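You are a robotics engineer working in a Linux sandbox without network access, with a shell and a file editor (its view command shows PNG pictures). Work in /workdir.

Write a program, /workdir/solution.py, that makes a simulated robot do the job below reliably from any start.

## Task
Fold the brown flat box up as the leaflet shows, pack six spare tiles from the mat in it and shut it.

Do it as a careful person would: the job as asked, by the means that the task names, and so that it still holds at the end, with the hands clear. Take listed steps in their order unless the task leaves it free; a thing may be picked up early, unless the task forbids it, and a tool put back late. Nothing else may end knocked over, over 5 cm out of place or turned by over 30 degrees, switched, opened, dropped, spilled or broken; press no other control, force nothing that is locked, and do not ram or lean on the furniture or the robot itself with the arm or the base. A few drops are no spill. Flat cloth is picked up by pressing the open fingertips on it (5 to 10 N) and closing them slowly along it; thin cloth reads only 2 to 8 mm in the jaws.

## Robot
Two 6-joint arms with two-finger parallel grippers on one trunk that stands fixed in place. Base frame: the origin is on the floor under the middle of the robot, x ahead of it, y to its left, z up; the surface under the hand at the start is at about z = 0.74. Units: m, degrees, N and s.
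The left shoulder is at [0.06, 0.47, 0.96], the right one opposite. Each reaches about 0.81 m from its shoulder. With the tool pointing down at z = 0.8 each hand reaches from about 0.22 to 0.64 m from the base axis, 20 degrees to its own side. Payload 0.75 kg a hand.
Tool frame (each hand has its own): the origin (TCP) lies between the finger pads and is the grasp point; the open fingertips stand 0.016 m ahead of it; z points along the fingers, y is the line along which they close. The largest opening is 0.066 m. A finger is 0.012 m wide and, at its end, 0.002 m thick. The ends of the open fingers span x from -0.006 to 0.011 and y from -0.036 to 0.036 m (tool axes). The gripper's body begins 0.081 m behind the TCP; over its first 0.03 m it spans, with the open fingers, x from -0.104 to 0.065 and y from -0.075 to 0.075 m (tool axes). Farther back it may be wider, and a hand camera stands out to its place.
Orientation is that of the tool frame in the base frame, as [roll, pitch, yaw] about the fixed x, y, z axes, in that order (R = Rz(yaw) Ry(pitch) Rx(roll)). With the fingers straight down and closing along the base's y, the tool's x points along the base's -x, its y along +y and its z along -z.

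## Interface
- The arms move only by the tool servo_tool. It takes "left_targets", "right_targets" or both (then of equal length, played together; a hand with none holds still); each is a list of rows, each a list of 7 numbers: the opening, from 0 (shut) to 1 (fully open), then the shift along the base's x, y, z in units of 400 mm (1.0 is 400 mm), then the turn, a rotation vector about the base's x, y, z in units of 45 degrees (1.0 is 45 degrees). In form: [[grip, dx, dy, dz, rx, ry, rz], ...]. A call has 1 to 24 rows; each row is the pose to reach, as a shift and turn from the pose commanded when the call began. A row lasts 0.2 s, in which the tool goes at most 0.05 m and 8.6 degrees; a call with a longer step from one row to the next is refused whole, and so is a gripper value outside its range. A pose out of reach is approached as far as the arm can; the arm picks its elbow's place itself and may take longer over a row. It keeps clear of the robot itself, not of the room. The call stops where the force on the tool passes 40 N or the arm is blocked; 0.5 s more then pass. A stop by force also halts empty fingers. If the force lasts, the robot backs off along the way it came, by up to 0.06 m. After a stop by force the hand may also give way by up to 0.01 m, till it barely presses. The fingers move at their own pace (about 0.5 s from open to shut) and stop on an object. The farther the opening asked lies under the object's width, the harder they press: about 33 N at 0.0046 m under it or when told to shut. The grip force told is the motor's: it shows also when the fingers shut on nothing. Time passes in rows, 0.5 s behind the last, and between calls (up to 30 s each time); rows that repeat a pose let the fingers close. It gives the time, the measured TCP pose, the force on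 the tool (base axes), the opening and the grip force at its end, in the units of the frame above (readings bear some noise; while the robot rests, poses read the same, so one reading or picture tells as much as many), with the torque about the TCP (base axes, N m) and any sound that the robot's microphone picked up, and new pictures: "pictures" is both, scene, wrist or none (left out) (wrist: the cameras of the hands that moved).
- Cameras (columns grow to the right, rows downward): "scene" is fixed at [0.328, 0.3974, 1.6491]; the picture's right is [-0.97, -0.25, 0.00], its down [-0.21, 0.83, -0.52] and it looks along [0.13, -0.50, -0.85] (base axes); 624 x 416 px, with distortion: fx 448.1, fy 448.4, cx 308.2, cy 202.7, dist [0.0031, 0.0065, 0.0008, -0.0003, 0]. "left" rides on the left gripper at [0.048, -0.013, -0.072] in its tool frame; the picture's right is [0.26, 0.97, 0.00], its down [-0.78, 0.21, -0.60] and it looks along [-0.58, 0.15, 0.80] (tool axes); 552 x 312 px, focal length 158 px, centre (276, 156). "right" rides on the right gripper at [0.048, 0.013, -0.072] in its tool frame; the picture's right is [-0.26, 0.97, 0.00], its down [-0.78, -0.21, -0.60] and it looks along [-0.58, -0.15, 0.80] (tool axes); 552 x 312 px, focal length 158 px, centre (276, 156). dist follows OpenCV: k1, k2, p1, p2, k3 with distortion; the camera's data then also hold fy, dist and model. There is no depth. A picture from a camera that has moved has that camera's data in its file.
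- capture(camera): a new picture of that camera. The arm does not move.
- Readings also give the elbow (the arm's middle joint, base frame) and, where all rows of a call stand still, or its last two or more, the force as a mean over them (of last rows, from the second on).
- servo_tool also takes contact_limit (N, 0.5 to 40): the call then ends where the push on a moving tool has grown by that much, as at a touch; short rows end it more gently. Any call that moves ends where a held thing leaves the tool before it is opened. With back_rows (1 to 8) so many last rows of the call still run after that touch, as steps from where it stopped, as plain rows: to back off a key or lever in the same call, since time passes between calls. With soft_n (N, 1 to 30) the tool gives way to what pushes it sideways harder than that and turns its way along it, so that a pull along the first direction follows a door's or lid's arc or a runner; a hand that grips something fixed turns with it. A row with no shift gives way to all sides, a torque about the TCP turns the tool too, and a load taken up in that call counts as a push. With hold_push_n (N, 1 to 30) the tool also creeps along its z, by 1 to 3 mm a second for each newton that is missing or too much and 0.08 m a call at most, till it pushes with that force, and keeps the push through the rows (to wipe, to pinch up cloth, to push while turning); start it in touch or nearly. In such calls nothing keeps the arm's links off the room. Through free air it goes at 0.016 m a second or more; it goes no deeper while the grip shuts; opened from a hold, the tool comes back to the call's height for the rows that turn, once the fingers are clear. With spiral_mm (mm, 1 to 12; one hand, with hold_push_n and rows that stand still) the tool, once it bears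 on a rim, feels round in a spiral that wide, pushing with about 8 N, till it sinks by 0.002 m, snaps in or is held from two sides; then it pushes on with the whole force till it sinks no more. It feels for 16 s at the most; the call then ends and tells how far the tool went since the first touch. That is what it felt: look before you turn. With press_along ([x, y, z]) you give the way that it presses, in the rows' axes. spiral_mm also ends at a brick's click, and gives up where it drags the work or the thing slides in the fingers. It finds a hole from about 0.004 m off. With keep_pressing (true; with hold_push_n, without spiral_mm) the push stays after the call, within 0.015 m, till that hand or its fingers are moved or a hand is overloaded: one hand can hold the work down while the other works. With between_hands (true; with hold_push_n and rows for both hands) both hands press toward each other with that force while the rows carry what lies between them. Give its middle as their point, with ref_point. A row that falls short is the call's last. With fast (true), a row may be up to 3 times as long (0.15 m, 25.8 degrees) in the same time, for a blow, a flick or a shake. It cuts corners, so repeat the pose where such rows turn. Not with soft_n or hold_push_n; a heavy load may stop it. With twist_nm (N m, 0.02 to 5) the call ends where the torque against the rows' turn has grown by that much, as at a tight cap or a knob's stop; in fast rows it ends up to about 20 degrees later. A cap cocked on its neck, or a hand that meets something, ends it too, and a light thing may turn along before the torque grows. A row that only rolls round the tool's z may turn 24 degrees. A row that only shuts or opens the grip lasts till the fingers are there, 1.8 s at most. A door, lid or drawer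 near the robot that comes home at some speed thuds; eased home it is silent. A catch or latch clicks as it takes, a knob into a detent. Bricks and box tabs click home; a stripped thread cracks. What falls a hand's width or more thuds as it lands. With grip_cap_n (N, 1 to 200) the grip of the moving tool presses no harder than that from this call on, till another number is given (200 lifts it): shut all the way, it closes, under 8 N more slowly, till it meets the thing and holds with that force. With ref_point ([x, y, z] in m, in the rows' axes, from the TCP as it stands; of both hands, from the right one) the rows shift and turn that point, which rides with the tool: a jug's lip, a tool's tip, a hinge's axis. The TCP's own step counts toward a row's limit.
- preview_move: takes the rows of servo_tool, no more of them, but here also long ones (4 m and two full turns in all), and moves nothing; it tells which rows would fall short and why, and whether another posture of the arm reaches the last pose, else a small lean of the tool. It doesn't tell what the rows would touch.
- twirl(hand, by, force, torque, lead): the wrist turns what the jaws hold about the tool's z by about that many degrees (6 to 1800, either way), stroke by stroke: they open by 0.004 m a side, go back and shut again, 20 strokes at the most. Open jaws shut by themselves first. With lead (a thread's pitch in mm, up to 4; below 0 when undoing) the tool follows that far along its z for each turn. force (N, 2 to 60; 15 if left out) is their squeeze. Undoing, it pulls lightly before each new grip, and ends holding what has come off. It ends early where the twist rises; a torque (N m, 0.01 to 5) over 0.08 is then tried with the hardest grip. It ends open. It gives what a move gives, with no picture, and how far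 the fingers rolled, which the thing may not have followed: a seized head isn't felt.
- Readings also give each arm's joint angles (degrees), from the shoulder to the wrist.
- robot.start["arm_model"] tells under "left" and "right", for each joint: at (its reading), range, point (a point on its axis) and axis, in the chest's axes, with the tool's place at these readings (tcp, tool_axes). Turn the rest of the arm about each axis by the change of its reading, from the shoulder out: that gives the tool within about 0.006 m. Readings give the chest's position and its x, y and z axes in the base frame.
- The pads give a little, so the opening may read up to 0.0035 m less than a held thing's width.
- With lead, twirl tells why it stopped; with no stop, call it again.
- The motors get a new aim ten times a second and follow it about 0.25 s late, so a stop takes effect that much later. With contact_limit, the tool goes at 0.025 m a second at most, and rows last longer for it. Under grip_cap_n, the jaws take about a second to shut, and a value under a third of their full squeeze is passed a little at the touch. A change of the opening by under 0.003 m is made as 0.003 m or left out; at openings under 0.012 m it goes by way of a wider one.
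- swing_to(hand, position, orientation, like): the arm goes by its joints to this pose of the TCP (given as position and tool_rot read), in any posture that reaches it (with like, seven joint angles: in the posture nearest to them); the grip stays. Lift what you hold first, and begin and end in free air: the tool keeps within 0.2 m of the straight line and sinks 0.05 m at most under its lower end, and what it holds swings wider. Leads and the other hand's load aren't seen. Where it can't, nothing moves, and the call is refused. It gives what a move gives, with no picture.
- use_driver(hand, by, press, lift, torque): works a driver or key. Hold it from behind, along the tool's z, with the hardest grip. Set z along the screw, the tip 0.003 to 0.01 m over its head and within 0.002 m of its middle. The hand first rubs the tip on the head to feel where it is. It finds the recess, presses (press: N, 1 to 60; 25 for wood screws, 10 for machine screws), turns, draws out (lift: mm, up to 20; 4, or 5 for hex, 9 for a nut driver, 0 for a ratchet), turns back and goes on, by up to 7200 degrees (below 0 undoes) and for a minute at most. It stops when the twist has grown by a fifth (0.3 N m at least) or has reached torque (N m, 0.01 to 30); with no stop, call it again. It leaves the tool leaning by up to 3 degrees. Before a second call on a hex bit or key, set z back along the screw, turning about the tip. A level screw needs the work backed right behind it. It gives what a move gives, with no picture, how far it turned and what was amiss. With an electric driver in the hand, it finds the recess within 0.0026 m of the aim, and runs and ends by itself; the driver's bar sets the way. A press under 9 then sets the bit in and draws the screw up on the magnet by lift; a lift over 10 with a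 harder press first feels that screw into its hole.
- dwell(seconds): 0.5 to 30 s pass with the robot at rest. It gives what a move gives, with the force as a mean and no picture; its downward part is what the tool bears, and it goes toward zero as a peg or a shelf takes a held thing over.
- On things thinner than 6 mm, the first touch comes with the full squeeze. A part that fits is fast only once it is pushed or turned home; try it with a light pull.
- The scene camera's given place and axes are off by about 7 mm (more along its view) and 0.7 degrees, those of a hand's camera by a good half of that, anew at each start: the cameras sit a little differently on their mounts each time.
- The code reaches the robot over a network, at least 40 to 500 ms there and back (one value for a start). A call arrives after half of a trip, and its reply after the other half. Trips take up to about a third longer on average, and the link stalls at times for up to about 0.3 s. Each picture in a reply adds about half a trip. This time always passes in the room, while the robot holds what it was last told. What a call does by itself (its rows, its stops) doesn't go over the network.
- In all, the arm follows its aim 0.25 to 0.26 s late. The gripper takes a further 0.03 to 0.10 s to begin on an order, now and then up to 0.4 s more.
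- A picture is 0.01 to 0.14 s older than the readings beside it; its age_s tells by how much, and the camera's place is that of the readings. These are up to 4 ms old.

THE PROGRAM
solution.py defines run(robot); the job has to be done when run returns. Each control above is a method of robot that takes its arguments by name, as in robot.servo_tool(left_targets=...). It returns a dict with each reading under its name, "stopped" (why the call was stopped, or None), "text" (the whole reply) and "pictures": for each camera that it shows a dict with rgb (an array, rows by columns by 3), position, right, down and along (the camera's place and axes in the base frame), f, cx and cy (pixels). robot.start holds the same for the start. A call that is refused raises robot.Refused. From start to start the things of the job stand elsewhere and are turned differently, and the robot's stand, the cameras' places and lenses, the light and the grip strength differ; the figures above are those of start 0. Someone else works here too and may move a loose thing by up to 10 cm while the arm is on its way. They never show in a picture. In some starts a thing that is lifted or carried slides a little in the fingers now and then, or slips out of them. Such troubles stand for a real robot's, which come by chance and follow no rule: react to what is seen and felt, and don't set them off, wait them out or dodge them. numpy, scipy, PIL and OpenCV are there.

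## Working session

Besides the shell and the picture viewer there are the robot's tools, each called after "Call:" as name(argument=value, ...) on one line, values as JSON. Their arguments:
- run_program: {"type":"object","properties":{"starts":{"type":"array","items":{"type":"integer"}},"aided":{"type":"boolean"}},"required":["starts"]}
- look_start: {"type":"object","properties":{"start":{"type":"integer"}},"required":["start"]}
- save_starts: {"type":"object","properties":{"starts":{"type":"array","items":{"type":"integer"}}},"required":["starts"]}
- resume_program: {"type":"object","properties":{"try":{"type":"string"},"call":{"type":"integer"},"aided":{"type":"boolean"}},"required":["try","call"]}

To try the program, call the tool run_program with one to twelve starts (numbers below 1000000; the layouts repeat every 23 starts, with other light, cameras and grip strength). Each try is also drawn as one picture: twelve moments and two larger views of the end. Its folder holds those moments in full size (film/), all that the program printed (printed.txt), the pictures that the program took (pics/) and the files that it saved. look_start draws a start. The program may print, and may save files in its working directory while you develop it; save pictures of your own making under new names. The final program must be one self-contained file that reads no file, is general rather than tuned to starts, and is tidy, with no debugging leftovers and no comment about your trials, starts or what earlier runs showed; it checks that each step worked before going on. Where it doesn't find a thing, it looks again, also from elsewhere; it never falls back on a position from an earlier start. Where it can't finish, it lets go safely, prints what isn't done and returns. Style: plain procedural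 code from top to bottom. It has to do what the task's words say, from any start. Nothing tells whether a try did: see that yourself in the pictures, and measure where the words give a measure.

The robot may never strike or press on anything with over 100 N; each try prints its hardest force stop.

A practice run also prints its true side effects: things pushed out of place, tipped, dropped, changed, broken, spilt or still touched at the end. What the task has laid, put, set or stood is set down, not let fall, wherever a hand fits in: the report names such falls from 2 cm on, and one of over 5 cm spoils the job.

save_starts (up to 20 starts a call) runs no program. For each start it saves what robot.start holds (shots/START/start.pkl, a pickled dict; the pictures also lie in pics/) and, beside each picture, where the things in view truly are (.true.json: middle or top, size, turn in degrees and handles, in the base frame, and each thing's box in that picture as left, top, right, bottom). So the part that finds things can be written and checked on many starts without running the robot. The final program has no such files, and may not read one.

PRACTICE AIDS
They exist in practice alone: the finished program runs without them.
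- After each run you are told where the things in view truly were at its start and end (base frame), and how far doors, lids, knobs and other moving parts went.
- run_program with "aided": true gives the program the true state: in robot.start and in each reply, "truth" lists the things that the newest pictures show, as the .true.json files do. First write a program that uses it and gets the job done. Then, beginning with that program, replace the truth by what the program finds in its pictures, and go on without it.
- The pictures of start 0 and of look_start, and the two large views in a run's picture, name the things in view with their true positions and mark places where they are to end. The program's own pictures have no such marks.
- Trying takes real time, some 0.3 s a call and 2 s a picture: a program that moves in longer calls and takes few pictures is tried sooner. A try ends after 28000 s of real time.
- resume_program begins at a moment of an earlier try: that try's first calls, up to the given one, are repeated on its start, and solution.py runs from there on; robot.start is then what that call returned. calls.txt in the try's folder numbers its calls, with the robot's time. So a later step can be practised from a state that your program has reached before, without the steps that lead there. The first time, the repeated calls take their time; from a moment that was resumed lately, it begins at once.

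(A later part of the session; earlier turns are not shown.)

Call:
run_program(starts=[113,407,409,410,411,412,413,414,415,416,417,418], aided=true)

```text
start 113: the program ran to its end; ended at 1598 s after 1031 calls; force stops 1, the hardest at 40 N; side effects: none; picture: runs/101_start113/film.png
truly, at the start (base frame, m): brown flat box middle [0.443, -0.14, 0.741], turned 166.0 degrees; spare tile middle [0.372, 0.229, 0.757], turned 79.0 degrees; brown flat box inside top [0.443, -0.142, 0.743], turned 166.0 degrees; spare tile middle [0.541, 0.212, 0.757], turned 78.0 degrees; spare tile middle [0.363, 0.146, 0.757], turned 81.0 degrees; spare tile middle [0.448, 0.137, 0.757], turned 86.0 degrees; spare tile middle [0.532, 0.128, 0.757], turned 88.0 degrees; spare tile middle [0.456, 0.22, 0.757], turned 91.0 degrees; brown flat box right front ear middle [0.347, -0.015, 0.741], turned to -0.0 degrees (shut 90.0, open 0.0); brown flat box right side middle [0.323, -0.11, 0.741], turned to 0.0 degrees (shut 90.0, open 0.0); brown flat box front wall middle [0.466, -0.047, 0.741], turned to -0.0 degrees (shut 90.0, open 0.0); brown flat box wall top middle [0.472, -0.023, 0.741], turned to -0.0 degrees (shut 90.0, open 0.0); brown flat box right back ear middle [0.301, -0.202, 0.741], turned to 0.0 degrees (shut 90.0, open 0.0); brown flat box inner wall middle [0.478, 0.001, 0.741], turned to 0.0 degrees (shut 90.0, open 0.0); brown flat box back wall middle [0.42, -0.233, 0.741], turned to -0.0 degrees (shut 90.0, open 0.0); mat middle [0.452, 0.179, 0.744], turned 84.0 degrees
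truly, at the end (base frame, m): brown flat box inside top [0.35, -0.178, 0.743], turned -140.0 degrees; brown flat box right lid wing middle [0.275, -0.241, 0.765], turned to 87.4 degrees (shut 90.0, open 0.0); brown flat box right side middle [0.27, -0.241, 0.763], turned to 89.4 degrees (shut 90.0, open 0.0); brown flat box back wall middle [0.396, -0.234, 0.763], turned to 90.1 degrees (shut 90.0, open 0.0); mat middle [0.452, 0.179, 0.744], turned 84.0 degrees; brown flat box lid middle [0.352, -0.18, 0.781], turned to 92.6 degrees (shut 90.0, open 0.0); brown flat box wall top middle [0.303, -0.122, 0.784], turned to 92.0 degrees (shut 90.0, open 0.0); brown flat box lid flap middle [0.308, -0.127, 0.761], turned to 87.5 degrees (shut 90.0, open 0.0); brown flat box inner wall middle [0.306, -0.125, 0.763], turned to 87.0 degrees (shut 90.0, open 0.0); brown flat box front wall middle [0.301, -0.119, 0.763], turned to 89.3 degrees (shut 90.0, open 0.0); brown flat box left side middle [0.427, -0.112, 0.763], turned to 89.4 degrees (shut 90.0, open 0.0); orange work t-shirt middle [0.562, -0.719, 0.784], its own corners (two of the hem, then the upper outer ends) [[0.57, -0.812, 0.743], [0.544, -0.708, 0.742], [0.691, -0.799, 0.752], [0.503, -0.787, 0.741]], the middle of its top edge [0.594, -0.608, 0.745], 12% lying open
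truly, parts that move: brown flat box right front ear turns from 90 (shut) to 0 (open) degrees: -0 at the start, -12.3 to 158 on the way, 89.5 at the end; brown flat box right side turns from 90 (shut) to 0 (open) degrees: 0 at the start, 0 to 140.5 on the way, 89.4 at the end; brown flat box front wall turns from 90 (shut) to 0 (open) degrees: -0 at the start, -1.9 to 91.6 on the way, 89.3 at the end; brown flat box wall top turns from 90 (shut) to 0 (open) degrees: -0 at the start, -0.1 to 108.8 on the way, 92 at the end; brown flat box right back ear turns from 90 (shut) to 0 (open) degrees: 0 at the start, -12.3 to 158 on the way, 89.6 at the end; brown flat box inner wall turns from 90 (shut) to 0 (open) degrees: 0 at the start, -4.7 to 107.3 on the way, 87 at the end; brown flat box back wall turns from 90 (shut) to 0 (open) degrees: -0 at the start, -0.6 to 90.6 on the way, 90.1 at the end; brown flat box lid turns from 90 (shut) to 0 (open) degrees: 0 at the start, 0 to 92.6 on the way, 92.6 at the end

start 407: the program ran to its end; ended at 1770 s after 1075 calls; force stops 0; side effects: none; picture: runs/101_start407/film.png
truly, at the start (base frame, m): brown flat box middle [0.344, -0.164, 0.741], turned -86.0 degrees; spare tile middle [0.39, 0.254, 0.757], turned 122.0 degrees; brown flat box inside top [0.345, -0.164, 0.743], turned -86.0 degrees; spare tile middle [0.349, 0.142, 0.757], turned 112.0 degrees; spare tile middle [0.426, 0.178, 0.757], turned 117.0 degrees; spare tile middle [0.313, 0.217, 0.757], turned 110.0 degrees; spare tile middle [0.467, 0.29, 0.757], turned 109.0 degrees; spare tile middle [0.503, 0.214, 0.757], turned 119.0 degrees; mat middle [0.408, 0.216, 0.744], turned 115.0 degrees; brown flat box left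 front ear middle [0.238, -0.048, 0.741], turned to -0.0 degrees (shut 90.0, open 0.0); brown flat box left side middle [0.335, -0.041, 0.741], turned to 0.0 degrees (shut 90.0, open 0.0); brown flat box front wall middle [0.248, -0.171, 0.741], turned to -0.0 degrees (shut 90.0, open 0.0); brown flat box wall top middle [0.223, -0.172, 0.741], turned to -0.0 degrees (shut 90.0, open 0.0); brown flat box inner wall middle [0.199, -0.174, 0.741], turned to 0.0 degrees (shut 90.0, open 0.0); brown flat box left back ear middle [0.43, -0.035, 0.741], turned to 0.0 degrees (shut 90.0, open 0.0); brown flat box back wall middle [0.439, -0.158, 0.741], turned to -0.0 degrees (shut 90.0, open 0.0)
truly, at the end (base frame, m): brown flat box inside top [0.353, -0.167, 0.743], turned -142.0 degrees; brown flat box right lid wing middle [0.277, -0.227, 0.765], turned to 87.5 degrees (shut 90.0, open 0.0); brown flat box right side middle [0.272, -0.227, 0.763], turned to 89.4 degrees (shut 90.0, open 0.0); mat middle [0.408, 0.216, 0.744], turned 115.0 degrees; brown flat box back wall middle [0.398, -0.224, 0.763], turned to 90.1 degrees (shut 90.0, open 0.0); brown flat box lid middle [0.355, -0.169, 0.781], turned to 92.7 degrees (shut 90.0, open 0.0); brown flat box wall top middle [0.309, -0.109, 0.784], turned to 92.1 degrees (shut 90.0, open 0.0); brown flat box lid flap middle [0.313, -0.115, 0.761], turned to 87.5 degrees (shut 90.0, open 0.0); brown flat box inner wall middle [0.311, -0.112, 0.763], turned to 87.0 degrees (shut 90.0, open 0.0); brown flat box front wall middle [0.307, -0.106, 0.763], turned to 89.3 degrees (shut 90.0, open 0.0); brown flat box left side middle [0.433, -0.103, 0.763], turned to 89.4 degrees (shut 90.0, open 0.0); orange work t-shirt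 middle [0.512, -0.719, 0.784], its own corners (two of the hem, then the upper outer ends) [[0.52, -0.812, 0.743], [0.494, -0.708, 0.742], [0.641, -0.799, 0.752], [0.453, -0.787, 0.741]], the middle of its top edge [0.544, -0.608, 0.745], 12% lying open
truly, parts that move: brown flat box left front ear turns from 90 (shut) to 0 (open) degrees: -0 at the start, -8 to 155.7 on the way, 89.5 at the end; brown flat box left side turns from 90 (shut) to 0 (open) degrees: 0 at the start, 0 to 139.2 on the way, 89.4 at the end; brown flat box front wall turns from 90 (shut) to 0 (open) degrees: -0 at the start, -2.2 to 89.8 on the way, 89.3 at the end; brown flat box wall top turns from 90 (shut) to 0 (open) degrees: -0 at the start, -0.1 to 107.9 on the way, 92.1 at the end; brown flat box inner wall turns from 90 (shut) to 0 (open) degrees: 0 at the start, -4.1 to 107.4 on the way, 87 at the end; brown flat box left back ear turns from 90 (shut) to 0 (open) degrees: 0 at the start, -8 to 156.7 on the way, 89.6 at the end; brown flat box back wall turns from 90 (shut) to 0 (open) degrees: -0 at the start, -0.4 to 90.6 on the way, 90.1 at the end; brown flat box right side turns from 90 (shut) to 0 (open) degrees: 0 at the start, 0 to 141.6 on the way, 89.4 at the end

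start 409: the program ran to its end; ended at 1657 s after 1073 calls; force stops 0; side effects: none; picture: runs/101_start409/film.png
truly, at the start (base frame, m): brown flat box middle [0.379, -0.144, 0.741], turned -96.0 degrees; spare tile middle [0.334, 0.159, 0.757], turned 7.0 degrees; brown flat box inside top [0.381, -0.144, 0.743], turned -96.0 degrees; spare tile middle [0.409, 0.333, 0.757], turned -2.0 degrees; spare tile middle [0.414, 0.248, 0.757], turned 10.0 degrees; spare tile middle [0.418, 0.163, 0.757], turned -3.0 degrees; spare tile middle [0.33, 0.244, 0.757], turned 5.0 degrees; spare tile middle [0.325, 0.329, 0.757], turned 0.0 degrees; brown flat box left side middle [0.391, -0.021, 0.741], turned to 0.0 degrees (shut 90.0, open 0.0); brown flat box left front ear middle [0.293, -0.012, 0.741], turned to -0.0 degrees (shut 90.0, open 0.0); brown flat box front wall middle [0.284, -0.134, 0.741], turned to -0.0 degrees (shut 90.0, open 0.0); brown flat box left back ear middle [0.485, -0.03, 0.741], turned to 0.0 degrees (shut 90.0, open 0.0); brown flat box wall top middle [0.259, -0.132, 0.741], turned to -0.0 degrees (shut 90.0, open 0.0); brown flat box inner wall middle [0.235, -0.13, 0.741], turned to 0.0 degrees (shut 90.0, open 0.0); brown flat box back wall middle [0.474, -0.153, 0.741], turned to -0.0 degrees (shut 90.0, open 0.0); mat middle [0.372, 0.246, 0.744], turned 3.0 degrees
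truly, at the end (base frame, m): brown flat box inside top [0.346, -0.161, 0.743], turned -144.0 degrees; brown flat box right lid wing middle [0.268, -0.22, 0.765], turned to 87.5 degrees (shut 90.0, open 0.0); mat middle [0.372, 0.246, 0.744], turned 3.0 degrees; brown flat box right side middle [0.263, -0.22, 0.763], turned to 89.4 degrees (shut 90.0, open 0.0); brown flat box back wall middle [0.389, -0.22, 0.763], turned to 90.0 degrees (shut 90.0, open 0.0); brown flat box lid middle [0.348, -0.164, 0.781], turned to 92.8 degrees (shut 90.0, open 0.0); brown flat box wall top middle [0.303, -0.103, 0.784], turned to 91.3 degrees (shut 90.0, open 0.0); brown flat box lid flap middle [0.308, -0.109, 0.761], turned to 87.4 degrees (shut 90.0, open 0.0); brown flat box inner wall middle [0.306, -0.106, 0.763], turned to 87.8 degrees (shut 90.0, open 0.0); brown flat box front wall middle [0.301, -0.1, 0.763], turned to 89.3 degrees (shut 90.0, open 0.0); brown flat box left side middle [0.427, -0.1, 0.763], turned to 89.4 degrees (shut 90.0, open 0.0); orange work t-shirt middle [0.562, -0.719, 0.784], its own corners (two of the hem, then the upper outer ends) [[0.57, -0.812, 0.743], [0.544, -0.708, 0.742], [0.691, -0.799, 0.752], [0.503, -0.787, 0.741]], the middle of its top edge [0.594, -0.608, 0.745], 12% lying open
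truly, parts that move: brown flat box left side turns from 90 (shut) to 0 (open) degrees: 0 at the start, 0 to 139.1 on the way, 89.4 at the end; brown flat box left front ear turns from 90 (shut) to 0 (open) degrees: -0 at the start, -8.7 to 151.9 on the way, 89.5 at the end; brown flat box front wall turns from 90 (shut) to 0 (open) degrees: -0 at the start, -1.5 to 89.8 on the way, 89.3 at the end; brown flat box left back ear turns from 90 (shut) to 0 (open) degrees: 0 at the start, -8.7 to 154.9 on the way, 89.5 at the end; brown flat box wall top turns from 90 (shut) to 0 (open) degrees: -0 at the start, -0.2 to 110.3 on the way, 91.3 at the end; brown flat box inner wall turns from 90 (shut) to 0 (open) degrees: 0 at the start, -4.5 to 105.3 on the way, 87.8 at the end; brown flat box back wall turns from 90 (shut) to 0 (open) degrees: -0 at the start, -0.5 to 90.6 on the way, 90 at the end; brown flat box right side turns from 90 (shut) to 0 (open) degrees: 0 at the start, 0 to 143.7 on the way, 89.4 at the end

start 410: the program ran to its end; ended at 1780 s after 1062 calls; force stops 1, the hardest at 40 N; side effects: none; picture: runs/101_start410/film.png
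truly, at the start (base frame, m): brown flat box middle [0.405, -0.042, 0.741], turned -161.0 degrees; spare tile middle [0.489, 0.224, 0.757], turned 106.0 degrees; brown flat box inside top [0.406, -0.043, 0.743], turned -161.0 degrees; spare tile middle [0.322, 0.188, 0.757], turned 99.0 degrees; spare tile middle [0.405, 0.206, 0.757], turned 104.0 degrees; spare tile middle [0.305, 0.27, 0.757], turned 97.0 degrees; spare tile middle [0.388, 0.288, 0.757], turned 109.0 degrees; spare tile middle [0.471, 0.306, 0.757], turned 96.0 degrees; mat middle [0.397, 0.247, 0.744], turned 102.0 degrees; brown flat box right front ear middle [0.257, 0.011, 0.741], turned to -0.0 degrees (shut 90.0, open 0.0); brown flat box right side middle [0.289, -0.082, 0.741], turned to 0.0 degrees (shut 90.0, open 0.0); brown flat box front wall middle [0.374, 0.049, 0.741], turned to -0.0 degrees (shut 90.0, open 0.0); brown flat box wall top middle [0.366, 0.073, 0.741], turned to -0.0 degrees (shut 90.0, open 0.0); brown flat box inner wall middle [0.358, 0.096, 0.741], turned to 0.0 degrees (shut 90.0, open 0.0); brown flat box right back ear middle [0.32, -0.171, 0.741], turned to 0.0 degrees (shut 90.0, open 0.0); brown flat box back wall middle [0.436, -0.132, 0.741], turned to -0.0 degrees (shut 90.0, open 0.0)
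truly, at the end (base frame, m): brown flat box inside top [0.353, -0.171, 0.743], turned -141.0 degrees; brown flat box right back ear middle [0.337, -0.274, 0.763], turned to 89.5 degrees (shut 90.0, open 0.0); brown flat box right lid wing middle [0.279, -0.234, 0.765], turned to 87.5 degrees (shut 90.0, open 0.0); brown flat box right side middle [0.273, -0.234, 0.763], turned to 89.5 degrees (shut 90.0, open 0.0); mat middle [0.397, 0.247, 0.744], turned 102.0 degrees; brown flat box back wall middle [0.399, -0.227, 0.763], turned to 89.4 degrees (shut 90.0, open 0.0); brown flat box lid middle [0.356, -0.174, 0.781], turned to 93.3 degrees (shut 90.0, open 0.0); brown flat box wall top middle [0.307, -0.115, 0.784], turned to 92.8 degrees (shut 90.0, open 0.0); brown flat box lid flap middle [0.312, -0.121, 0.761], turned to 86.7 degrees (shut 90.0, open 0.0); brown flat box inner wall middle [0.31, -0.118, 0.763], turned to 86.2 degrees (shut 90.0, open 0.0); brown flat box front wall middle [0.305, -0.112, 0.763], turned to 89.3 degrees (shut 90.0, open 0.0); orange work t-shirt middle [0.512, -0.617, 0.782], its own corners (two of the hem, then the upper outer ends) [[0.52, -0.712, 0.743], [0.494, -0.608, 0.742], [0.643, -0.697, 0.752], [0.453, -0.687, 0.741]], the middle of its top edge [0.544, -0.508, 0.745], 12% lying open; brown flat box left side middle [0.431, -0.105, 0.763], turned to 89.5 degrees (shut 90.0, open 0.0)
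truly, parts that move: brown flat box right front ear turns from 90 (shut) to 0 (open) degrees: -0 at the start, -14.3 to 158.1 on the way, 89.5 at the end; brown flat box right side turns from 90 (shut) to 0 (open) degrees: 0 at the start, 0 to 141.4 on the way, 89.5 at the end; brown flat box front wall turns from 90 (shut) to 0 (open) degrees: -0 at the start, -1.1 to 89.9 on the way, 89.3 at the end; brown flat box wall top turns from 90 (shut) to 0 (open) degrees: -0 at the start, -0.2 to 111.9 on the way, 92.8 at the end; brown flat box inner wall turns from 90 (shut) to 0 (open) degrees: 0 at the start, -4.2 to 107.7 on the way, 86.2 at the end; brown flat box right back ear turns from 90 (shut) to 0 (open) degrees: 0 at the start, -14.3 to 159.7 on the way, 89.5 at the end; brown flat box back wall turns from 90 (shut) to 0 (open) degrees: -0 at the start, -0.5 to 90.6 on the way, 89.4 at the end; brown flat box left front ear turns from 90 (shut) to 0 (open) degrees: -0 at the start, -12.1 to 155.8 on the way, 89.5 at the end

start 411: the program ran to its end; ended at 1870 s after 1169 calls; force stops 0; side effects: none; picture: runs/101_start411/film.png
truly, at the start (base frame, m): brown flat box middle [0.332, -0.088, 0.741], turned 176.0 degrees; spare tile middle [0.38, 0.284, 0.757], turned 119.0 degrees; brown flat box inside top [0.331, -0.09, 0.743], turned 176.0 degrees; spare tile middle [0.333, 0.174, 0.757], turned 109.0 degrees; spare tile middle [0.459, 0.316, 0.757], turned 106.0 degrees; spare tile middle [0.412, 0.206, 0.757], turned 114.0 degrees; spare tile middle [0.302, 0.252, 0.757], turned 107.0 degrees; spare tile middle [0.491, 0.238, 0.757], turned 116.0 degrees; brown flat box front wall middle [0.338, 0.007, 0.741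], turned to -0.0 degrees (shut 90.0, open 0.0); brown flat box wall top middle [0.339, 0.032, 0.741], turned to -0.0 degrees (shut 90.0, open 0.0); brown flat box inner wall middle [0.341, 0.057, 0.741], turned to 0.0 degrees (shut 90.0, open 0.0); mat middle [0.396, 0.245, 0.744], turned 112.0 degrees; brown flat box left side middle [0.454, -0.096, 0.741], turned to 0.0 degrees (shut 90.0, open 0.0); brown flat box left front ear middle [0.461, 0.002, 0.741], turned to -0.0 degrees (shut 90.0, open 0.0); brown flat box back wall middle [0.325, -0.184, 0.741], turned to -0.0 degrees (shut 90.0, open 0.0); brown flat box right side middle [0.209, -0.08, 0.741], turned to 0.0 degrees (shut 90.0, open 0.0)
truly, at the end (base frame, m): brown flat box inside top [0.344, -0.169, 0.743], turned -143.0 degrees; brown flat box right lid wing middle [0.266, -0.229, 0.765], turned to 87.5 degrees (shut 90.0, open 0.0); brown flat box right side middle [0.261, -0.229, 0.763], turned to 89.4 degrees (shut 90.0, open 0.0); mat middle [0.396, 0.245, 0.744], turned 112.0 degrees; brown flat box back wall middle [0.387, -0.227, 0.763], turned to 90.1 degrees (shut 90.0, open 0.0); brown flat box lid middle [0.346, -0.172, 0.781], turned to 92.7 degrees (shut 90.0, open 0.0); brown flat box wall top middle [0.3, -0.111, 0.784], turned to 91.4 degrees (shut 90.0, open 0.0); brown flat box lid flap middle [0.304, -0.117, 0.761], turned to 87.5 degrees (shut 90.0, open 0.0); brown flat box inner wall middle [0.302, -0.114, 0.763], turned to 87.6 degrees (shut 90.0, open 0.0); brown flat box front wall middle [0.298, -0.108, 0.763], turned to 89.3 degrees (shut 90.0, open 0.0); brown flat box left lid wing middle [0.422, -0.111, 0.765], turned to 87.5 degrees (shut 90.0, open 0.0); orange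 work t-shirt middle [0.511, -0.667, 0.783], its own corners (two of the hem, then the upper outer ends) [[0.52, -0.762, 0.743], [0.494, -0.658, 0.742], [0.642, -0.748, 0.752], [0.453, -0.737, 0.741]], the middle of its top edge [0.544, -0.558, 0.745], 12% lying open; brown flat box left side middle [0.424, -0.106, 0.763], turned to 89.4 degrees (shut 90.0, open 0.0)
truly, parts that move: brown flat box front wall turns from 90 (shut) to 0 (open) degrees: -0 at the start, -0.9 to 89.8 on the way, 89.3 at the end; brown flat box wall top turns from 90 (shut) to 0 (open) degrees: -0 at the start, -0.2 to 108.5 on the way, 91.4 at the end; brown flat box inner wall turns from 90 (shut) to 0 (open) degrees: 0 at the start, -4.2 to 107 on the way, 87.6 at the end; brown flat box left side turns from 90 (shut) to 0 (open) degrees: 0 at the start, 0 to 137.2 on the way, 89.4 at the end; brown flat box left front ear turns from 90 (shut) to 0 (open) degrees: -0 at the start, -5.6 to 157.2 on the way, 89.5 at the end; brown flat box back wall turns from 90 (shut) to 0 (open) degrees: -0 at the start, -0.6 to 90.6 on the way, 90.1 at the end; brown flat box right side turns from 90 (shut) to 0 (open) degrees: 0 at the start, 0 to 143 on the way, 89.4 at the end; brown flat box lid turns from 90 (shut) to 0 (open) degrees: 0 at the start, 0 to 92.7 on the way, 92.7 at the end

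start 412: the program ran to its end; ended at 1733 s after 1009 calls; force stops 0; side effects: none; picture: runs/101_start412/film.png
truly, at the start (base frame, m): brown flat box middle [0.443, -0.14, 0.741], turned 166.0 degrees; spare tile middle [0.372, 0.229, 0.757], turned 79.0 degrees; brown flat box inside top [0.443, -0.142, 0.743], turned 166.0 degrees; spare tile middle [0.541, 0.212, 0.757], turned 78.0 degrees; spare tile middle [0.363, 0.146, 0.757], turned 81.0 degrees; spare tile middle [0.448, 0.137, 0.757], turned 86.0 degrees; spare tile middle [0.532, 0.128, 0.757], turned 88.0 degrees; spare tile middle [0.456, 0.22, 0.757], turned 91.0 degrees; brown flat box right side middle [0.323, -0.11, 0.741], turned to 0.0 degrees (shut 90.0, open 0.0); brown flat box right front ear middle [0.347, -0.015, 0.741], turned to -0.0 degrees (shut 90.0, open 0.0); brown flat box front wall middle [0.466, -0.047, 0.741], turned to -0.0 degrees (shut 90.0, open 0.0); brown flat box right back ear middle [0.301, -0.202, 0.741], turned to 0.0 degrees (shut 90.0, open 0.0); brown flat box wall top middle [0.472, -0.023, 0.741], turned to -0.0 degrees (shut 90.0, open 0.0); brown flat box inner wall middle [0.478, 0.001, 0.741], turned to 0.0 degrees (shut 90.0, open 0.0); mat middle [0.452, 0.179, 0.744], turned 84.0 degrees; brown flat box back wall middle [0.42, -0.233, 0.741], turned to -0.0 degrees (shut 90.0, open 0.0)
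truly, at the end (base frame, m): brown flat box inside top [0.352, -0.173, 0.743], turned -140.0 degrees; brown flat box right lid wing middle [0.277, -0.237, 0.765], turned to 87.4 degrees (shut 90.0, open 0.0); brown flat box right side middle [0.272, -0.237, 0.763], turned to 89.4 degrees (shut 90.0, open 0.0); brown flat box back wall middle [0.398, -0.229, 0.763], turned to 90.3 degrees (shut 90.0, open 0.0); mat middle [0.452, 0.179, 0.744], turned 84.0 degrees; brown flat box lid middle [0.354, -0.176, 0.781], turned to 92.4 degrees (shut 90.0, open 0.0); brown flat box wall top middle [0.305, -0.117, 0.784], turned to 91.4 degrees (shut 90.0, open 0.0); brown flat box lid flap middle [0.31, -0.123, 0.761], turned to 87.8 degrees (shut 90.0, open 0.0); brown flat box inner wall middle [0.308, -0.12, 0.763], turned to 87.6 degrees (shut 90.0, open 0.0); brown flat box front wall middle [0.303, -0.115, 0.763], turned to 89.3 degrees (shut 90.0, open 0.0); brown flat box left lid wing middle [0.428, -0.112, 0.765], turned to 87.4 degrees (shut 90.0, open 0.0); brown flat box left side middle [0.429, -0.107, 0.763], turned to 89.4 degrees (shut 90.0, open 0.0); orange work t-shirt middle [0.562, -0.719, 0.784], its own corners (two of the hem, then the upper outer ends) [[0.57, -0.812, 0.743], [0.544, -0.708, 0.742], [0.691, -0.799, 0.752], [0.503, -0.787, 0.741]], the middle of its top edge [0.594, -0.608, 0.745], 12% lying open
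truly, parts that move: brown flat box right side turns from 90 (shut) to 0 (open) degrees: 0 at the start, 0 to 141.8 on the way, 89.4 at the end; brown flat box right front ear turns from 90 (shut) to 0 (open) degrees: -0 at the start, -14.8 to 157.9 on the way, 89.5 at the end; brown flat box front wall turns from 90 (shut) to 0 (open) degrees: -0 at the start, -1.3 to 90.6 on the way, 89.3 at the end; brown flat box right back ear turns from 90 (shut) to 0 (open) degrees: 0 at the start, -14.7 to 158.1 on the way, 89.8 at the end; brown flat box wall top turns from 90 (shut) to 0 (open) degrees: -0 at the start, -0.1 to 110.6 on the way, 91.4 at the end; brown flat box inner wall turns from 90 (shut) to 0 (open) degrees: 0 at the start, -4.8 to 104.8 on the way, 87.6 at the end; brown flat box back wall turns from 90 (shut) to 0 (open) degrees: -0 at the start, -0.6 to 90.6 on the way, 90.3 at the end; brown flat box lid turns from 90 (shut) to 0 (open) degrees: 0 at the start, 0 to 92.4 on the way, 92.4 at the end

start 413: the program ran to its end; ended at 1961 s after 1082 calls; force stops 0; side effects: none; picture: runs/101_start413/film.png
truly, at the start (base frame, m): brown flat box middle [0.405, -0.144, 0.741], turned 140.0 degrees; spare tile middle [0.467, 0.195, 0.757], turned 9.0 degrees; brown flat box inside top [0.403, -0.145, 0.743], turned 140.0 degrees; spare tile middle [0.385, 0.107, 0.757], turned 6.0 degrees; spare tile middle [0.469, 0.11, 0.757], turned -4.0 degrees; spare tile middle [0.38, 0.277, 0.757], turned -1.0 degrees; spare tile middle [0.383, 0.192, 0.757], turned 4.0 degrees; spare tile middle [0.464, 0.28, 0.757], turned -3.0 degrees; brown flat box right side middle [0.311, -0.064, 0.741], turned to 0.0 degrees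 (shut 90.0, open 0.0); brown flat box right front ear middle [0.374, 0.011, 0.741], turned to -0.0 degrees (shut 90.0, open 0.0); brown flat box right back ear middle [0.249, -0.136, 0.741], turned to 0.0 degrees (shut 90.0, open 0.0); brown flat box front wall middle [0.467, -0.071, 0.741], turned to -0.0 degrees (shut 90.0, open 0.0); brown flat box back wall middle [0.343, -0.217, 0.741], turned to -0.0 degrees (shut 90.0, open 0.0); brown flat box wall top middle [0.483, -0.052, 0.741], turned to -0.0 degrees (shut 90.0, open 0.0); brown flat box inner wall middle [0.498, -0.033, 0.741], turned to 0.0 degrees (shut 90.0, open 0.0); mat middle [0.425, 0.193, 0.744], turned 2.0 degrees
truly, at the end (base frame, m): brown flat box inside top [0.344, -0.165, 0.743], turned -142.0 degrees; brown flat box right lid wing middle [0.268, -0.227, 0.765], turned to 87.5 degrees (shut 90.0, open 0.0); brown flat box right side middle [0.263, -0.226, 0.763], turned to 89.5 degrees (shut 90.0, open 0.0); mat middle [0.425, 0.193, 0.744], turned 2.0 degrees; brown flat box back wall middle [0.389, -0.223, 0.763], turned to 88.9 degrees (shut 90.0, open 0.0); brown flat box lid middle [0.347, -0.169, 0.781], turned to 93.8 degrees (shut 90.0, open 0.0); brown flat box wall top middle [0.3, -0.108, 0.784], turned to 93.1 degrees (shut 90.0, open 0.0); brown flat box lid flap middle [0.305, -0.114, 0.761], turned to 86.1 degrees (shut 90.0, open 0.0); brown flat box inner wall middle [0.302, -0.111, 0.763], turned to 86.0 degrees (shut 90.0, open 0.0); brown flat box front wall middle [0.298, -0.105, 0.763], turned to 89.3 degrees (shut 90.0, open 0.0); brown flat box left side middle [0.424, -0.102, 0.763], turned to 89.5 degrees (shut 90.0, open 0.0); orange work t-shirt middle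 [0.562, -0.718, 0.784], its own corners (two of the hem, then the upper outer ends) [[0.57, -0.812, 0.743], [0.544, -0.708, 0.742], [0.691, -0.799, 0.752], [0.503, -0.787, 0.741]], the middle of its top edge [0.594, -0.608, 0.745], 12% lying open
truly, parts that move: brown flat box right side turns from 90 (shut) to 0 (open) degrees: 0 at the start, 0 to 139.3 on the way, 89.5 at the end; brown flat box right front ear turns from 90 (shut) to 0 (open) degrees: -0 at the start, -10.2 to 157.8 on the way, 89.5 at the end; brown flat box right back ear turns from 90 (shut) to 0 (open) degrees: 0 at the start, -10.2 to 158.5 on the way, 89.5 at the end; brown flat box front wall turns from 90 (shut) to 0 (open) degrees: -0 at the start, -3 to 92 on the way, 89.3 at the end; brown flat box back wall turns from 90 (shut) to 0 (open) degrees: -0 at the start, -0.6 to 90.6 on the way, 88.9 at the end; brown flat box wall top turns from 90 (shut) to 0 (open) degrees: -0 at the start, -0.1 to 108.1 on the way, 93.1 at the end; brown flat box inner wall turns from 90 (shut) to 0 (open) degrees: 0 at the start, -4.5 to 108.4 on the way, 86 at the end; brown flat box left lid wing turns from 90 (shut) to 0 (open) degrees: 0 at the start, 0 to 107 on the way, 87.5 at the end

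start 414: the program ran to its end; ended at 1867 s after 1106 calls; force stops 0; side effects: none; picture: runs/101_start414/film.png
truly, at the start (base frame, m): brown flat box middle [0.436, -0.271, 0.741], turned 171.0 degrees; spare tile middle [0.39, 0.055, 0.757], turned -7.0 degrees; brown flat box inside top [0.436, -0.273, 0.743], turned 171.0 degrees; spare tile middle [0.473, 0.04, 0.757], turned -17.0 degrees; spare tile middle [0.489, 0.123, 0.757], turned -4.0 degrees; spare tile middle [0.505, 0.207, 0.757], turned -16.0 degrees; spare tile middle [0.406, 0.139, 0.757], turned -9.0 degrees; spare tile middle [0.422, 0.222, 0.757], turned -14.0 degrees; brown flat box right front ear middle [0.33, -0.156, 0.741], turned to -0.0 degrees (shut 90.0, open 0.0); brown flat box right side middle [0.315, -0.252, 0.741], turned to 0.0 degrees (shut 90.0, open 0.0); mat middle [0.448, 0.131, 0.744], turned -11.0 degrees; brown flat box front wall middle [0.451, -0.177, 0.741], turned to -0.0 degrees (shut 90.0, open 0.0); brown flat box wall top middle [0.455, -0.152, 0.741], turned to -0.0 degrees (shut 90.0, open 0.0); brown flat box inner wall middle [0.459, -0.128, 0.741], turned to 0.0 degrees (shut 90.0, open 0.0); brown flat box right back ear middle [0.3, -0.346, 0.741], turned to 0.0 degrees (shut 90.0, open 0.0); brown flat box back wall middle [0.421, -0.366, 0.741], turned to -0.0 degrees (shut 90.0, open 0.0)
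truly, at the end (base frame, m): brown flat box inside top [0.356, -0.169, 0.743], turned -142.0 degrees; brown flat box right lid wing middle [0.28, -0.231, 0.765], turned to 87.5 degrees (shut 90.0, open 0.0); brown flat box right side middle [0.275, -0.231, 0.763], turned to 89.5 degrees (shut 90.0, open 0.0); brown flat box back wall middle [0.401, -0.226, 0.763], turned to 90.0 degrees (shut 90.0, open 0.0); brown flat box lid middle [0.358, -0.172, 0.781], turned to 92.7 degrees (shut 90.0, open 0.0); mat middle [0.448, 0.131, 0.744], turned -11.0 degrees; brown flat box wall top middle [0.311, -0.112, 0.784], turned to 91.2 degrees (shut 90.0, open 0.0); brown flat box lid flap middle [0.316, -0.118, 0.761], turned to 87.4 degrees (shut 90.0, open 0.0); brown flat box inner wall middle [0.314, -0.115, 0.763], turned to 87.8 degrees (shut 90.0, open 0.0); brown flat box front wall middle [0.309, -0.109, 0.763], turned to 89.3 degrees (shut 90.0, open 0.0); brown flat box left side middle [0.435, -0.105, 0.763], turned to 89.4 degrees (shut 90.0, open 0.0)
truly, parts that move: brown flat box right front ear turns from 90 (shut) to 0 (open) degrees: -0 at the start, -22.6 to 158.7 on the way, 89.5 at the end; brown flat box right side turns from 90 (shut) to 0 (open) degrees: 0 at the start, 0 to 144.5 on the way, 89.5 at the end; brown flat box front wall turns from 90 (shut) to 0 (open) degrees: -0 at the start, -0.9 to 91.2 on the way, 89.3 at the end; brown flat box wall top turns from 90 (shut) to 0 (open) degrees: -0 at the start, -0.2 to 107.9 on the way, 91.2 at the end; brown flat box inner wall turns from 90 (shut) to 0 (open) degrees: 0 at the start, -4.8 to 105.5 on the way, 87.8 at the end; brown flat box right back ear turns from 90 (shut) to 0 (open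) degrees: 0 at the start, -22.5 to 157.8 on the way, 89.6 at the end; brown flat box back wall turns from 90 (shut) to 0 (open) degrees: -0 at the start, -0.4 to 90.6 on the way, 90 at the end; brown flat box right lid wing turns from 90 (shut) to 0 (open) degrees: 0 at the start, 0 to 130.4 on the way, 87.5 at the end

start 415: the program ran to its end; ended at 1812 s after 1143 calls; force stops 0; side effects: none; picture: runs/101_start415/film.png
truly, at the start (base frame, m): brown flat box middle [0.419, -0.244, 0.741], turned 141.0 degrees; spare tile middle [0.459, 0.21, 0.757], turned 0.0 degrees; brown flat box inside top [0.418, -0.245, 0.743], turned 141.0 degrees; spare tile middle [0.382, 0.118, 0.757], turned 7.0 degrees; spare tile middle [0.375, 0.203, 0.757], turned 2.0 degrees; spare tile middle [0.388, 0.033, 0.757], turned 9.0 degrees; spare tile middle [0.472, 0.04, 0.757], turned -1.0 degrees; spare tile middle [0.465, 0.125, 0.757], turned 12.0 degrees; mat middle [0.423, 0.122, 0.744], turned 5.0 degrees; brown flat box right side middle [0.324, -0.166, 0.741], turned to 0.0 degrees (shut 90.0, open 0.0); brown flat box right back ear middle [0.263, -0.239, 0.741], turned to 0.0 degrees (shut 90.0, open 0.0); brown flat box right front ear middle [0.386, -0.09, 0.741], turned to -0.0 degrees (shut 90.0, open 0.0); brown flat box back wall middle [0.358, -0.318, 0.741], turned to 0.0 degrees (shut 90.0, open 0.0); brown flat box front wall middle [0.48, -0.17, 0.741], turned to -0.0 degrees (shut 90.0, open 0.0); brown flat box wall top middle [0.495, -0.15, 0.741], turned to -0.0 degrees (shut 90.0, open 0.0); brown flat box right lid wing middle [0.211, -0.318, 0.741], turned to 0.0 degrees (shut 90.0, open 0.0)
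truly, at the end (base frame, m): brown flat box inside top [0.349, -0.172, 0.743], turned -140.0 degrees; brown flat box right lid wing middle [0.274, -0.235, 0.765], turned to 87.5 degrees (shut 90.0, open 0.0); brown flat box right side middle [0.269, -0.235, 0.763], turned to 89.4 degrees (shut 90.0, open 0.0); brown flat box back wall middle [0.395, -0.227, 0.763], turned to 90.0 degrees (shut 90.0, open 0.0); brown flat box lid middle [0.351, -0.174, 0.781], turned to 92.7 degrees (shut 90.0, open 0.0); mat middle [0.424, 0.121, 0.744], turned 5.0 degrees; brown flat box wall top middle [0.302, -0.116, 0.784], turned to 91.4 degrees (shut 90.0, open 0.0); brown flat box lid flap middle [0.307, -0.121, 0.761], turned to 87.4 degrees (shut 90.0, open 0.0); brown flat box inner wall middle [0.305, -0.118, 0.763], turned to 87.7 degrees (shut 90.0, open 0.0); brown flat box front wall middle [0.3, -0.113, 0.763], turned to 89.3 degrees (shut 90.0, open 0.0); brown flat box left side middle [0.426, -0.105, 0.763], turned to 89.4 degrees (shut 90.0, open 0.0)
truly, parts that move: brown flat box right side turns from 90 (shut) to 0 (open) degrees: 0 at the start, 0 to 140.7 on the way, 89.4 at the end; brown flat box right back ear turns from 90 (shut) to 0 (open) degrees: 0 at the start, -12.5 to 158.8 on the way, 89.6 at the end; brown flat box right front ear turns from 90 (shut) to 0 (open) degrees: -0 at the start, -12.5 to 157.7 on the way, 89.5 at the end; brown flat box back wall turns from 90 (shut) to 0 (open) degrees: 0 at the start, -0.6 to 90.6 on the way, 90 at the end; brown flat box front wall turns from 90 (shut) to 0 (open) degrees: -0 at the start, -2.4 to 92.1 on the way, 89.3 at the end; brown flat box wall top turns from 90 (shut) to 0 (open) degrees: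 -0 at the start, -0.2 to 109.6 on the way, 91.4 at the end; brown flat box right lid wing turns from 90 (shut) to 0 (open) degrees: 0 at the start, 0 to 133.1 on the way, 87.5 at the end; brown flat box lid turns from 90 (shut) to 0 (open) degrees: 0 at the start, 0 to 92.7 on the way, 92.7 at the end

start 416: the program ran to its end; ended at 2176 s after 1289 calls; force stops 3, the hardest at 40 N; side effects: none; picture: runs/101_start416/film.png
truly, at the start (base frame, m): brown flat box middle [0.391, -0.255, 0.741], turned -108.0 degrees; spare tile middle [0.404, 0.017, 0.757], turned 145.0 degrees; brown flat box inside top [0.393, -0.256, 0.743], turned -108.0 degrees; spare tile middle [0.333, 0.062, 0.757], turned 143.0 degrees; spare tile middle [0.379, 0.134, 0.757], turned 155.0 degrees; spare tile middle [0.45, 0.088, 0.757], turned 150.0 degrees; spare tile middle [0.495, 0.16, 0.757], turned 152.0 degrees; spare tile middle [0.424, 0.205, 0.757], turned 142.0 degrees; mat middle [0.414, 0.111, 0.744], turned 148.0 degrees; brown flat box left front ear middle [0.337, -0.108, 0.741], turned to -0.0 degrees (shut 90.0, open 0.0); brown flat box left side middle [0.43, -0.138, 0.741], turned to 0.0 degrees (shut 90.0, open 0.0); brown flat box front wall middle [0.3, -0.225, 0.741], turned to -0.0 degrees (shut 90.0, open 0.0); brown flat box wall top middle [0.277, -0.217, 0.741], turned to -0.0 degrees (shut 90.0, open 0.0); brown flat box inner wall middle [0.253, -0.209, 0.741], turned to -0.0 degrees (shut 90.0, open 0.0); brown flat box left back ear middle [0.52, -0.168, 0.741], turned to 0.0 degrees (shut 90.0, open 0.0); brown flat box back wall middle [0.482, -0.285, 0.741], turned to -0.0 degrees (shut 90.0, open 0.0)
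truly, at the end (base frame, m): brown flat box inside top [0.347, -0.165, 0.743], turned -143.0 degrees; brown flat box right lid wing middle [0.27, -0.225, 0.765], turned to 87.5 degrees (shut 90.0, open 0.0); brown flat box right side middle [0.265, -0.225, 0.763], turned to 89.4 degrees (shut 90.0, open 0.0); brown flat box back wall middle [0.39, -0.222, 0.763], turned to 89.7 degrees (shut 90.0, open 0.0); brown flat box lid middle [0.349, -0.167, 0.781], turned to 93.0 degrees (shut 90.0, open 0.0); mat middle [0.414, 0.111, 0.744], turned 148.0 degrees; brown flat box wall top middle [0.303, -0.107, 0.784], turned to 92.1 degrees (shut 90.0, open 0.0); brown flat box lid flap middle [0.307, -0.113, 0.761], turned to 87.1 degrees (shut 90.0, open 0.0); brown flat box inner wall middle [0.305, -0.11, 0.763], turned to 87.0 degrees (shut 90.0, open 0.0); brown flat box front wall middle [0.301, -0.104, 0.763], turned to 89.3 degrees (shut 90.0, open 0.0); brown flat box left side middle [0.427, -0.102, 0.763], turned to 90.1 degrees (shut 90.0, open 0.0)
truly, parts that move: brown flat box left front ear turns from 90 (shut) to 0 (open) degrees: -0 at the start, -6.8 to 156.8 on the way, 89.5 at the end; brown flat box left side turns from 90 (shut) to 0 (open) degrees: 0 at the start, 0 to 137.8 on the way, 90.1 at the end; brown flat box front wall turns from 90 (shut) to 0 (open) degrees: -0 at the start, -1.2 to 91.5 on the way, 89.3 at the end; brown flat box wall top turns from 90 (shut) to 0 (open) degrees: -0 at the start, -0.2 to 107.8 on the way, 92.1 at the end; brown flat box inner wall turns from 90 (shut) to 0 (open) degrees: -0 at the start, -5.2 to 106.8 on the way, 87 at the end; brown flat box left back ear turns from 90 (shut) to 0 (open) degrees: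 0 at the start, -6.8 to 156.7 on the way, 89.5 at the end; brown flat box back wall turns from 90 (shut) to 0 (open) degrees: -0 at the start, -0.3 to 90.6 on the way, 89.7 at the end; brown flat box right side turns from 90 (shut) to 0 (open) degrees: 0 at the start, 0 to 142.2 on the way, 89.4 at the end

start 417: the program ran to its end; ended at 1764 s after 1069 calls; force stops 1, the hardest at 40 N; side effects: none; picture: runs/101_start417/film.png
truly, at the start (base frame, m): brown flat box middle [0.39, -0.268, 0.741], turned -178.0 degrees; spare tile middle [0.467, 0.156, 0.757], turned -43.0 degrees; brown flat box inside top [0.39, -0.27, 0.743], turned -178.0 degrees; spare tile middle [0.296, 0.074, 0.757], turned -34.0 degrees; spare tile middle [0.415, 0.089, 0.757], turned -31.0 degrees; spare tile middle [0.362, 0.023, 0.757], turned -44.0 degrees; spare tile middle [0.349, 0.141, 0.757], turned -36.0 degrees; spare tile middle [0.401, 0.208, 0.757], turned -41.0 degrees; brown flat box wall top middle [0.385, -0.148, 0.741], turned to -0.0 degrees (shut 90.0, open 0.0); brown flat box front wall middle [0.386, -0.173, 0.741], turned to -0.0 degrees (shut 90.0, open 0.0); brown flat box inner wall middle [0.384, -0.124, 0.741], turned to 0.0 degrees (shut 90.0, open 0.0); brown flat box right front ear middle [0.263, -0.176, 0.741], turned to -0.0 degrees (shut 90.0, open 0.0); brown flat box right side middle [0.267, -0.274, 0.741], turned to 0.0 degrees (shut 90.0, open 0.0); brown flat box left front ear middle [0.508, -0.165, 0.741], turned to -0.0 degrees (shut 90.0, open 0.0); mat middle [0.382, 0.115, 0.744], turned -38.0 degrees; brown flat box left side middle [0.513, -0.263, 0.741], turned to 0.0 degrees (shut 90.0, open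 0.0)
truly, at the end (base frame, m): brown flat box inside top [0.358, -0.164, 0.743], turned -140.0 degrees; brown flat box right lid wing middle [0.284, -0.228, 0.765], turned to 87.4 degrees (shut 90.0, open 0.0); brown flat box right side middle [0.278, -0.228, 0.763], turned to 89.5 degrees (shut 90.0, open 0.0); brown flat box back wall middle [0.404, -0.22, 0.763], turned to 89.2 degrees (shut 90.0, open 0.0); brown flat box lid middle [0.36, -0.167, 0.781], turned to 93.6 degrees (shut 90.0, open 0.0); mat middle [0.382, 0.115, 0.744], turned -38.0 degrees; brown flat box wall top middle [0.311, -0.108, 0.784], turned to 91.4 degrees (shut 90.0, open 0.0); brown flat box lid flap middle [0.316, -0.114, 0.761], turned to 86.4 degrees (shut 90.0, open 0.0); brown flat box inner wall middle [0.314, -0.111, 0.763], turned to 87.6 degrees (shut 90.0, open 0.0); brown flat box front wall middle [0.309, -0.106, 0.763], turned to 89.3 degrees (shut 90.0, open 0.0); brown flat box left side middle [0.435, -0.098, 0.763], turned to 89.5 degrees (shut 90.0, open 0.0)
truly, parts that move: brown flat box wall top turns from 90 (shut) to 0 (open) degrees: -0 at the start, -0.1 to 103.4 on the way, 91.4 at the end; brown flat box front wall turns from 90 (shut) to 0 (open) degrees: -0 at the start, -1.4 to 91.6 on the way, 89.3 at the end; brown flat box inner wall turns from 90 (shut) to 0 (open) degrees: 0 at the start, -5.8 to 109.8 on the way, 87.6 at the end; brown flat box right front ear turns from 90 (shut) to 0 (open) degrees: -0 at the start, -17 to 161.4 on the way, 89.5 at the end; brown flat box right side turns from 90 (shut) to 0 (open) degrees: 0 at the start, 0 to 142.3 on the way, 89.5 at the end; brown flat box left front ear turns from 90 (shut) to 0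 (open) degrees: -0 at the start, -11.6 to 159 on the way, 89.5 at the end; brown flat box left side turns from 90 (shut) to 0 (open) degrees: 0 at the start, 0 to 139.9 on the way, 89.5 at the end; brown flat box back wall turns from 90 (shut) to 0 (open) degrees: -0 at the start, -0.6 to 90.6 on the way, 89.2 at the end

start 418: the program ran to its end; ended at 1815 s after 1203 calls; force stops 0; side effects: none; picture: runs/101_start418/film.png
truly, at the start (base frame, m): brown flat box middle [0.347, -0.269, 0.741], turned -61.0 degrees; spare tile middle [0.432, 0.228, 0.757], turned 125.0 degrees; brown flat box inside top [0.348, -0.268, 0.743], turned -61.0 degrees; spare tile middle [0.487, 0.164, 0.757], turned 135.0 degrees; spare tile middle [0.358, 0.053, 0.757], turned 128.0 degrees; spare tile middle [0.303, 0.117, 0.757], turned 126.0 degrees; spare tile middle [0.368, 0.172, 0.757], turned 138.0 degrees; spare tile middle [0.422, 0.109, 0.757], turned 133.0 degrees; mat middle [0.395, 0.141, 0.744], turned 131.0 degrees; brown flat box back wall middle [0.43, -0.222, 0.741], turned to -0.0 degrees (shut 90.0, open 0.0); brown flat box left back ear middle [0.37, -0.116, 0.741], turned to 0.0 degrees (shut 90.0, open 0.0); brown flat box left side middle [0.287, -0.162, 0.741], turned to 0.0 degrees (shut 90.0, open 0.0); brown flat box lid middle [0.509, -0.178, 0.741], turned to 0.0 degrees (shut 90.0, open 0.0); brown flat box left lid wing middle [0.456, -0.078, 0.741], turned to 0.0 degrees (shut 90.0, open 0.0); brown flat box front wall middle [0.263, -0.316, 0.741], turned to -0.0 degrees (shut 90.0, open 0.0); brown flat box left front ear middle [0.201, -0.21, 0.741], turned to -0.0 degrees (shut 90.0, open 0.0)
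truly, at the end (base frame, m): brown flat box inside top [0.347, -0.167, 0.743], turned -144.0 degrees; brown flat box right lid wing middle [0.269, -0.226, 0.765], turned to 87.4 degrees (shut 90.0, open 0.0); brown flat box right side middle [0.264, -0.225, 0.763], turned to 89.4 degrees (shut 90.0, open 0.0); brown flat box back wall middle [0.39, -0.226, 0.763], turned to 89.8 degrees (shut 90.0, open 0.0); mat middle [0.395, 0.141, 0.744], turned 131.0 degrees; brown flat box lid middle [0.349, -0.17, 0.781], turned to 92.9 degrees (shut 90.0, open 0.0); brown flat box wall top middle [0.305, -0.108, 0.785], turned to 90.5 degrees (shut 90.0, open 0.0); brown flat box lid flap middle [0.309, -0.114, 0.761], turned to 87.1 degrees (shut 90.0, open 0.0); brown flat box inner wall middle [0.307, -0.111, 0.763], turned to 88.6 degrees (shut 90.0, open 0.0); brown flat box front wall middle [0.303, -0.105, 0.763], turned to 89.3 degrees (shut 90.0, open 0.0); brown flat box left side middle [0.429, -0.106, 0.763], turned to 89.5 degrees (shut 90.0, open 0.0)
truly, parts that move: brown flat box back wall turns from 90 (shut) to 0 (open) degrees: -0 at the start, -0.6 to 90.6 on the way, 89.8 at the end; brown flat box left back ear turns from 90 (shut) to 0 (open) degrees: 0 at the start, -3.4 to 156.5 on the way, 89.5 at the end; brown flat box left side turns from 90 (shut) to 0 (open) degrees: 0 at the start, 0 to 140.2 on the way, 89.5 at the end; brown flat box lid turns from 90 (shut) to 0 (open) degrees: 0 at the start, 0 to 92.9 on the way, 92.9 at the end; brown flat box left lid wing turns from 90 (shut) to 0 (open) degrees: 0 at the start, 0 to 124.9 on the way, 87.5 at the end; brown flat box front wall turns from 90 (shut) to 0 (open) degrees: -0 at the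 start, -1.7 to 91.8 on the way, 89.3 at the end; brown flat box left front ear turns from 90 (shut) to 0 (open) degrees: -0 at the start, -7.6 to 155.5 on the way, 89.5 at the end; brown flat box right side turns from 90 (shut) to 0 (open) degrees: 0 at the start, 0 to 142.4 on the way, 89.4 at the end
```

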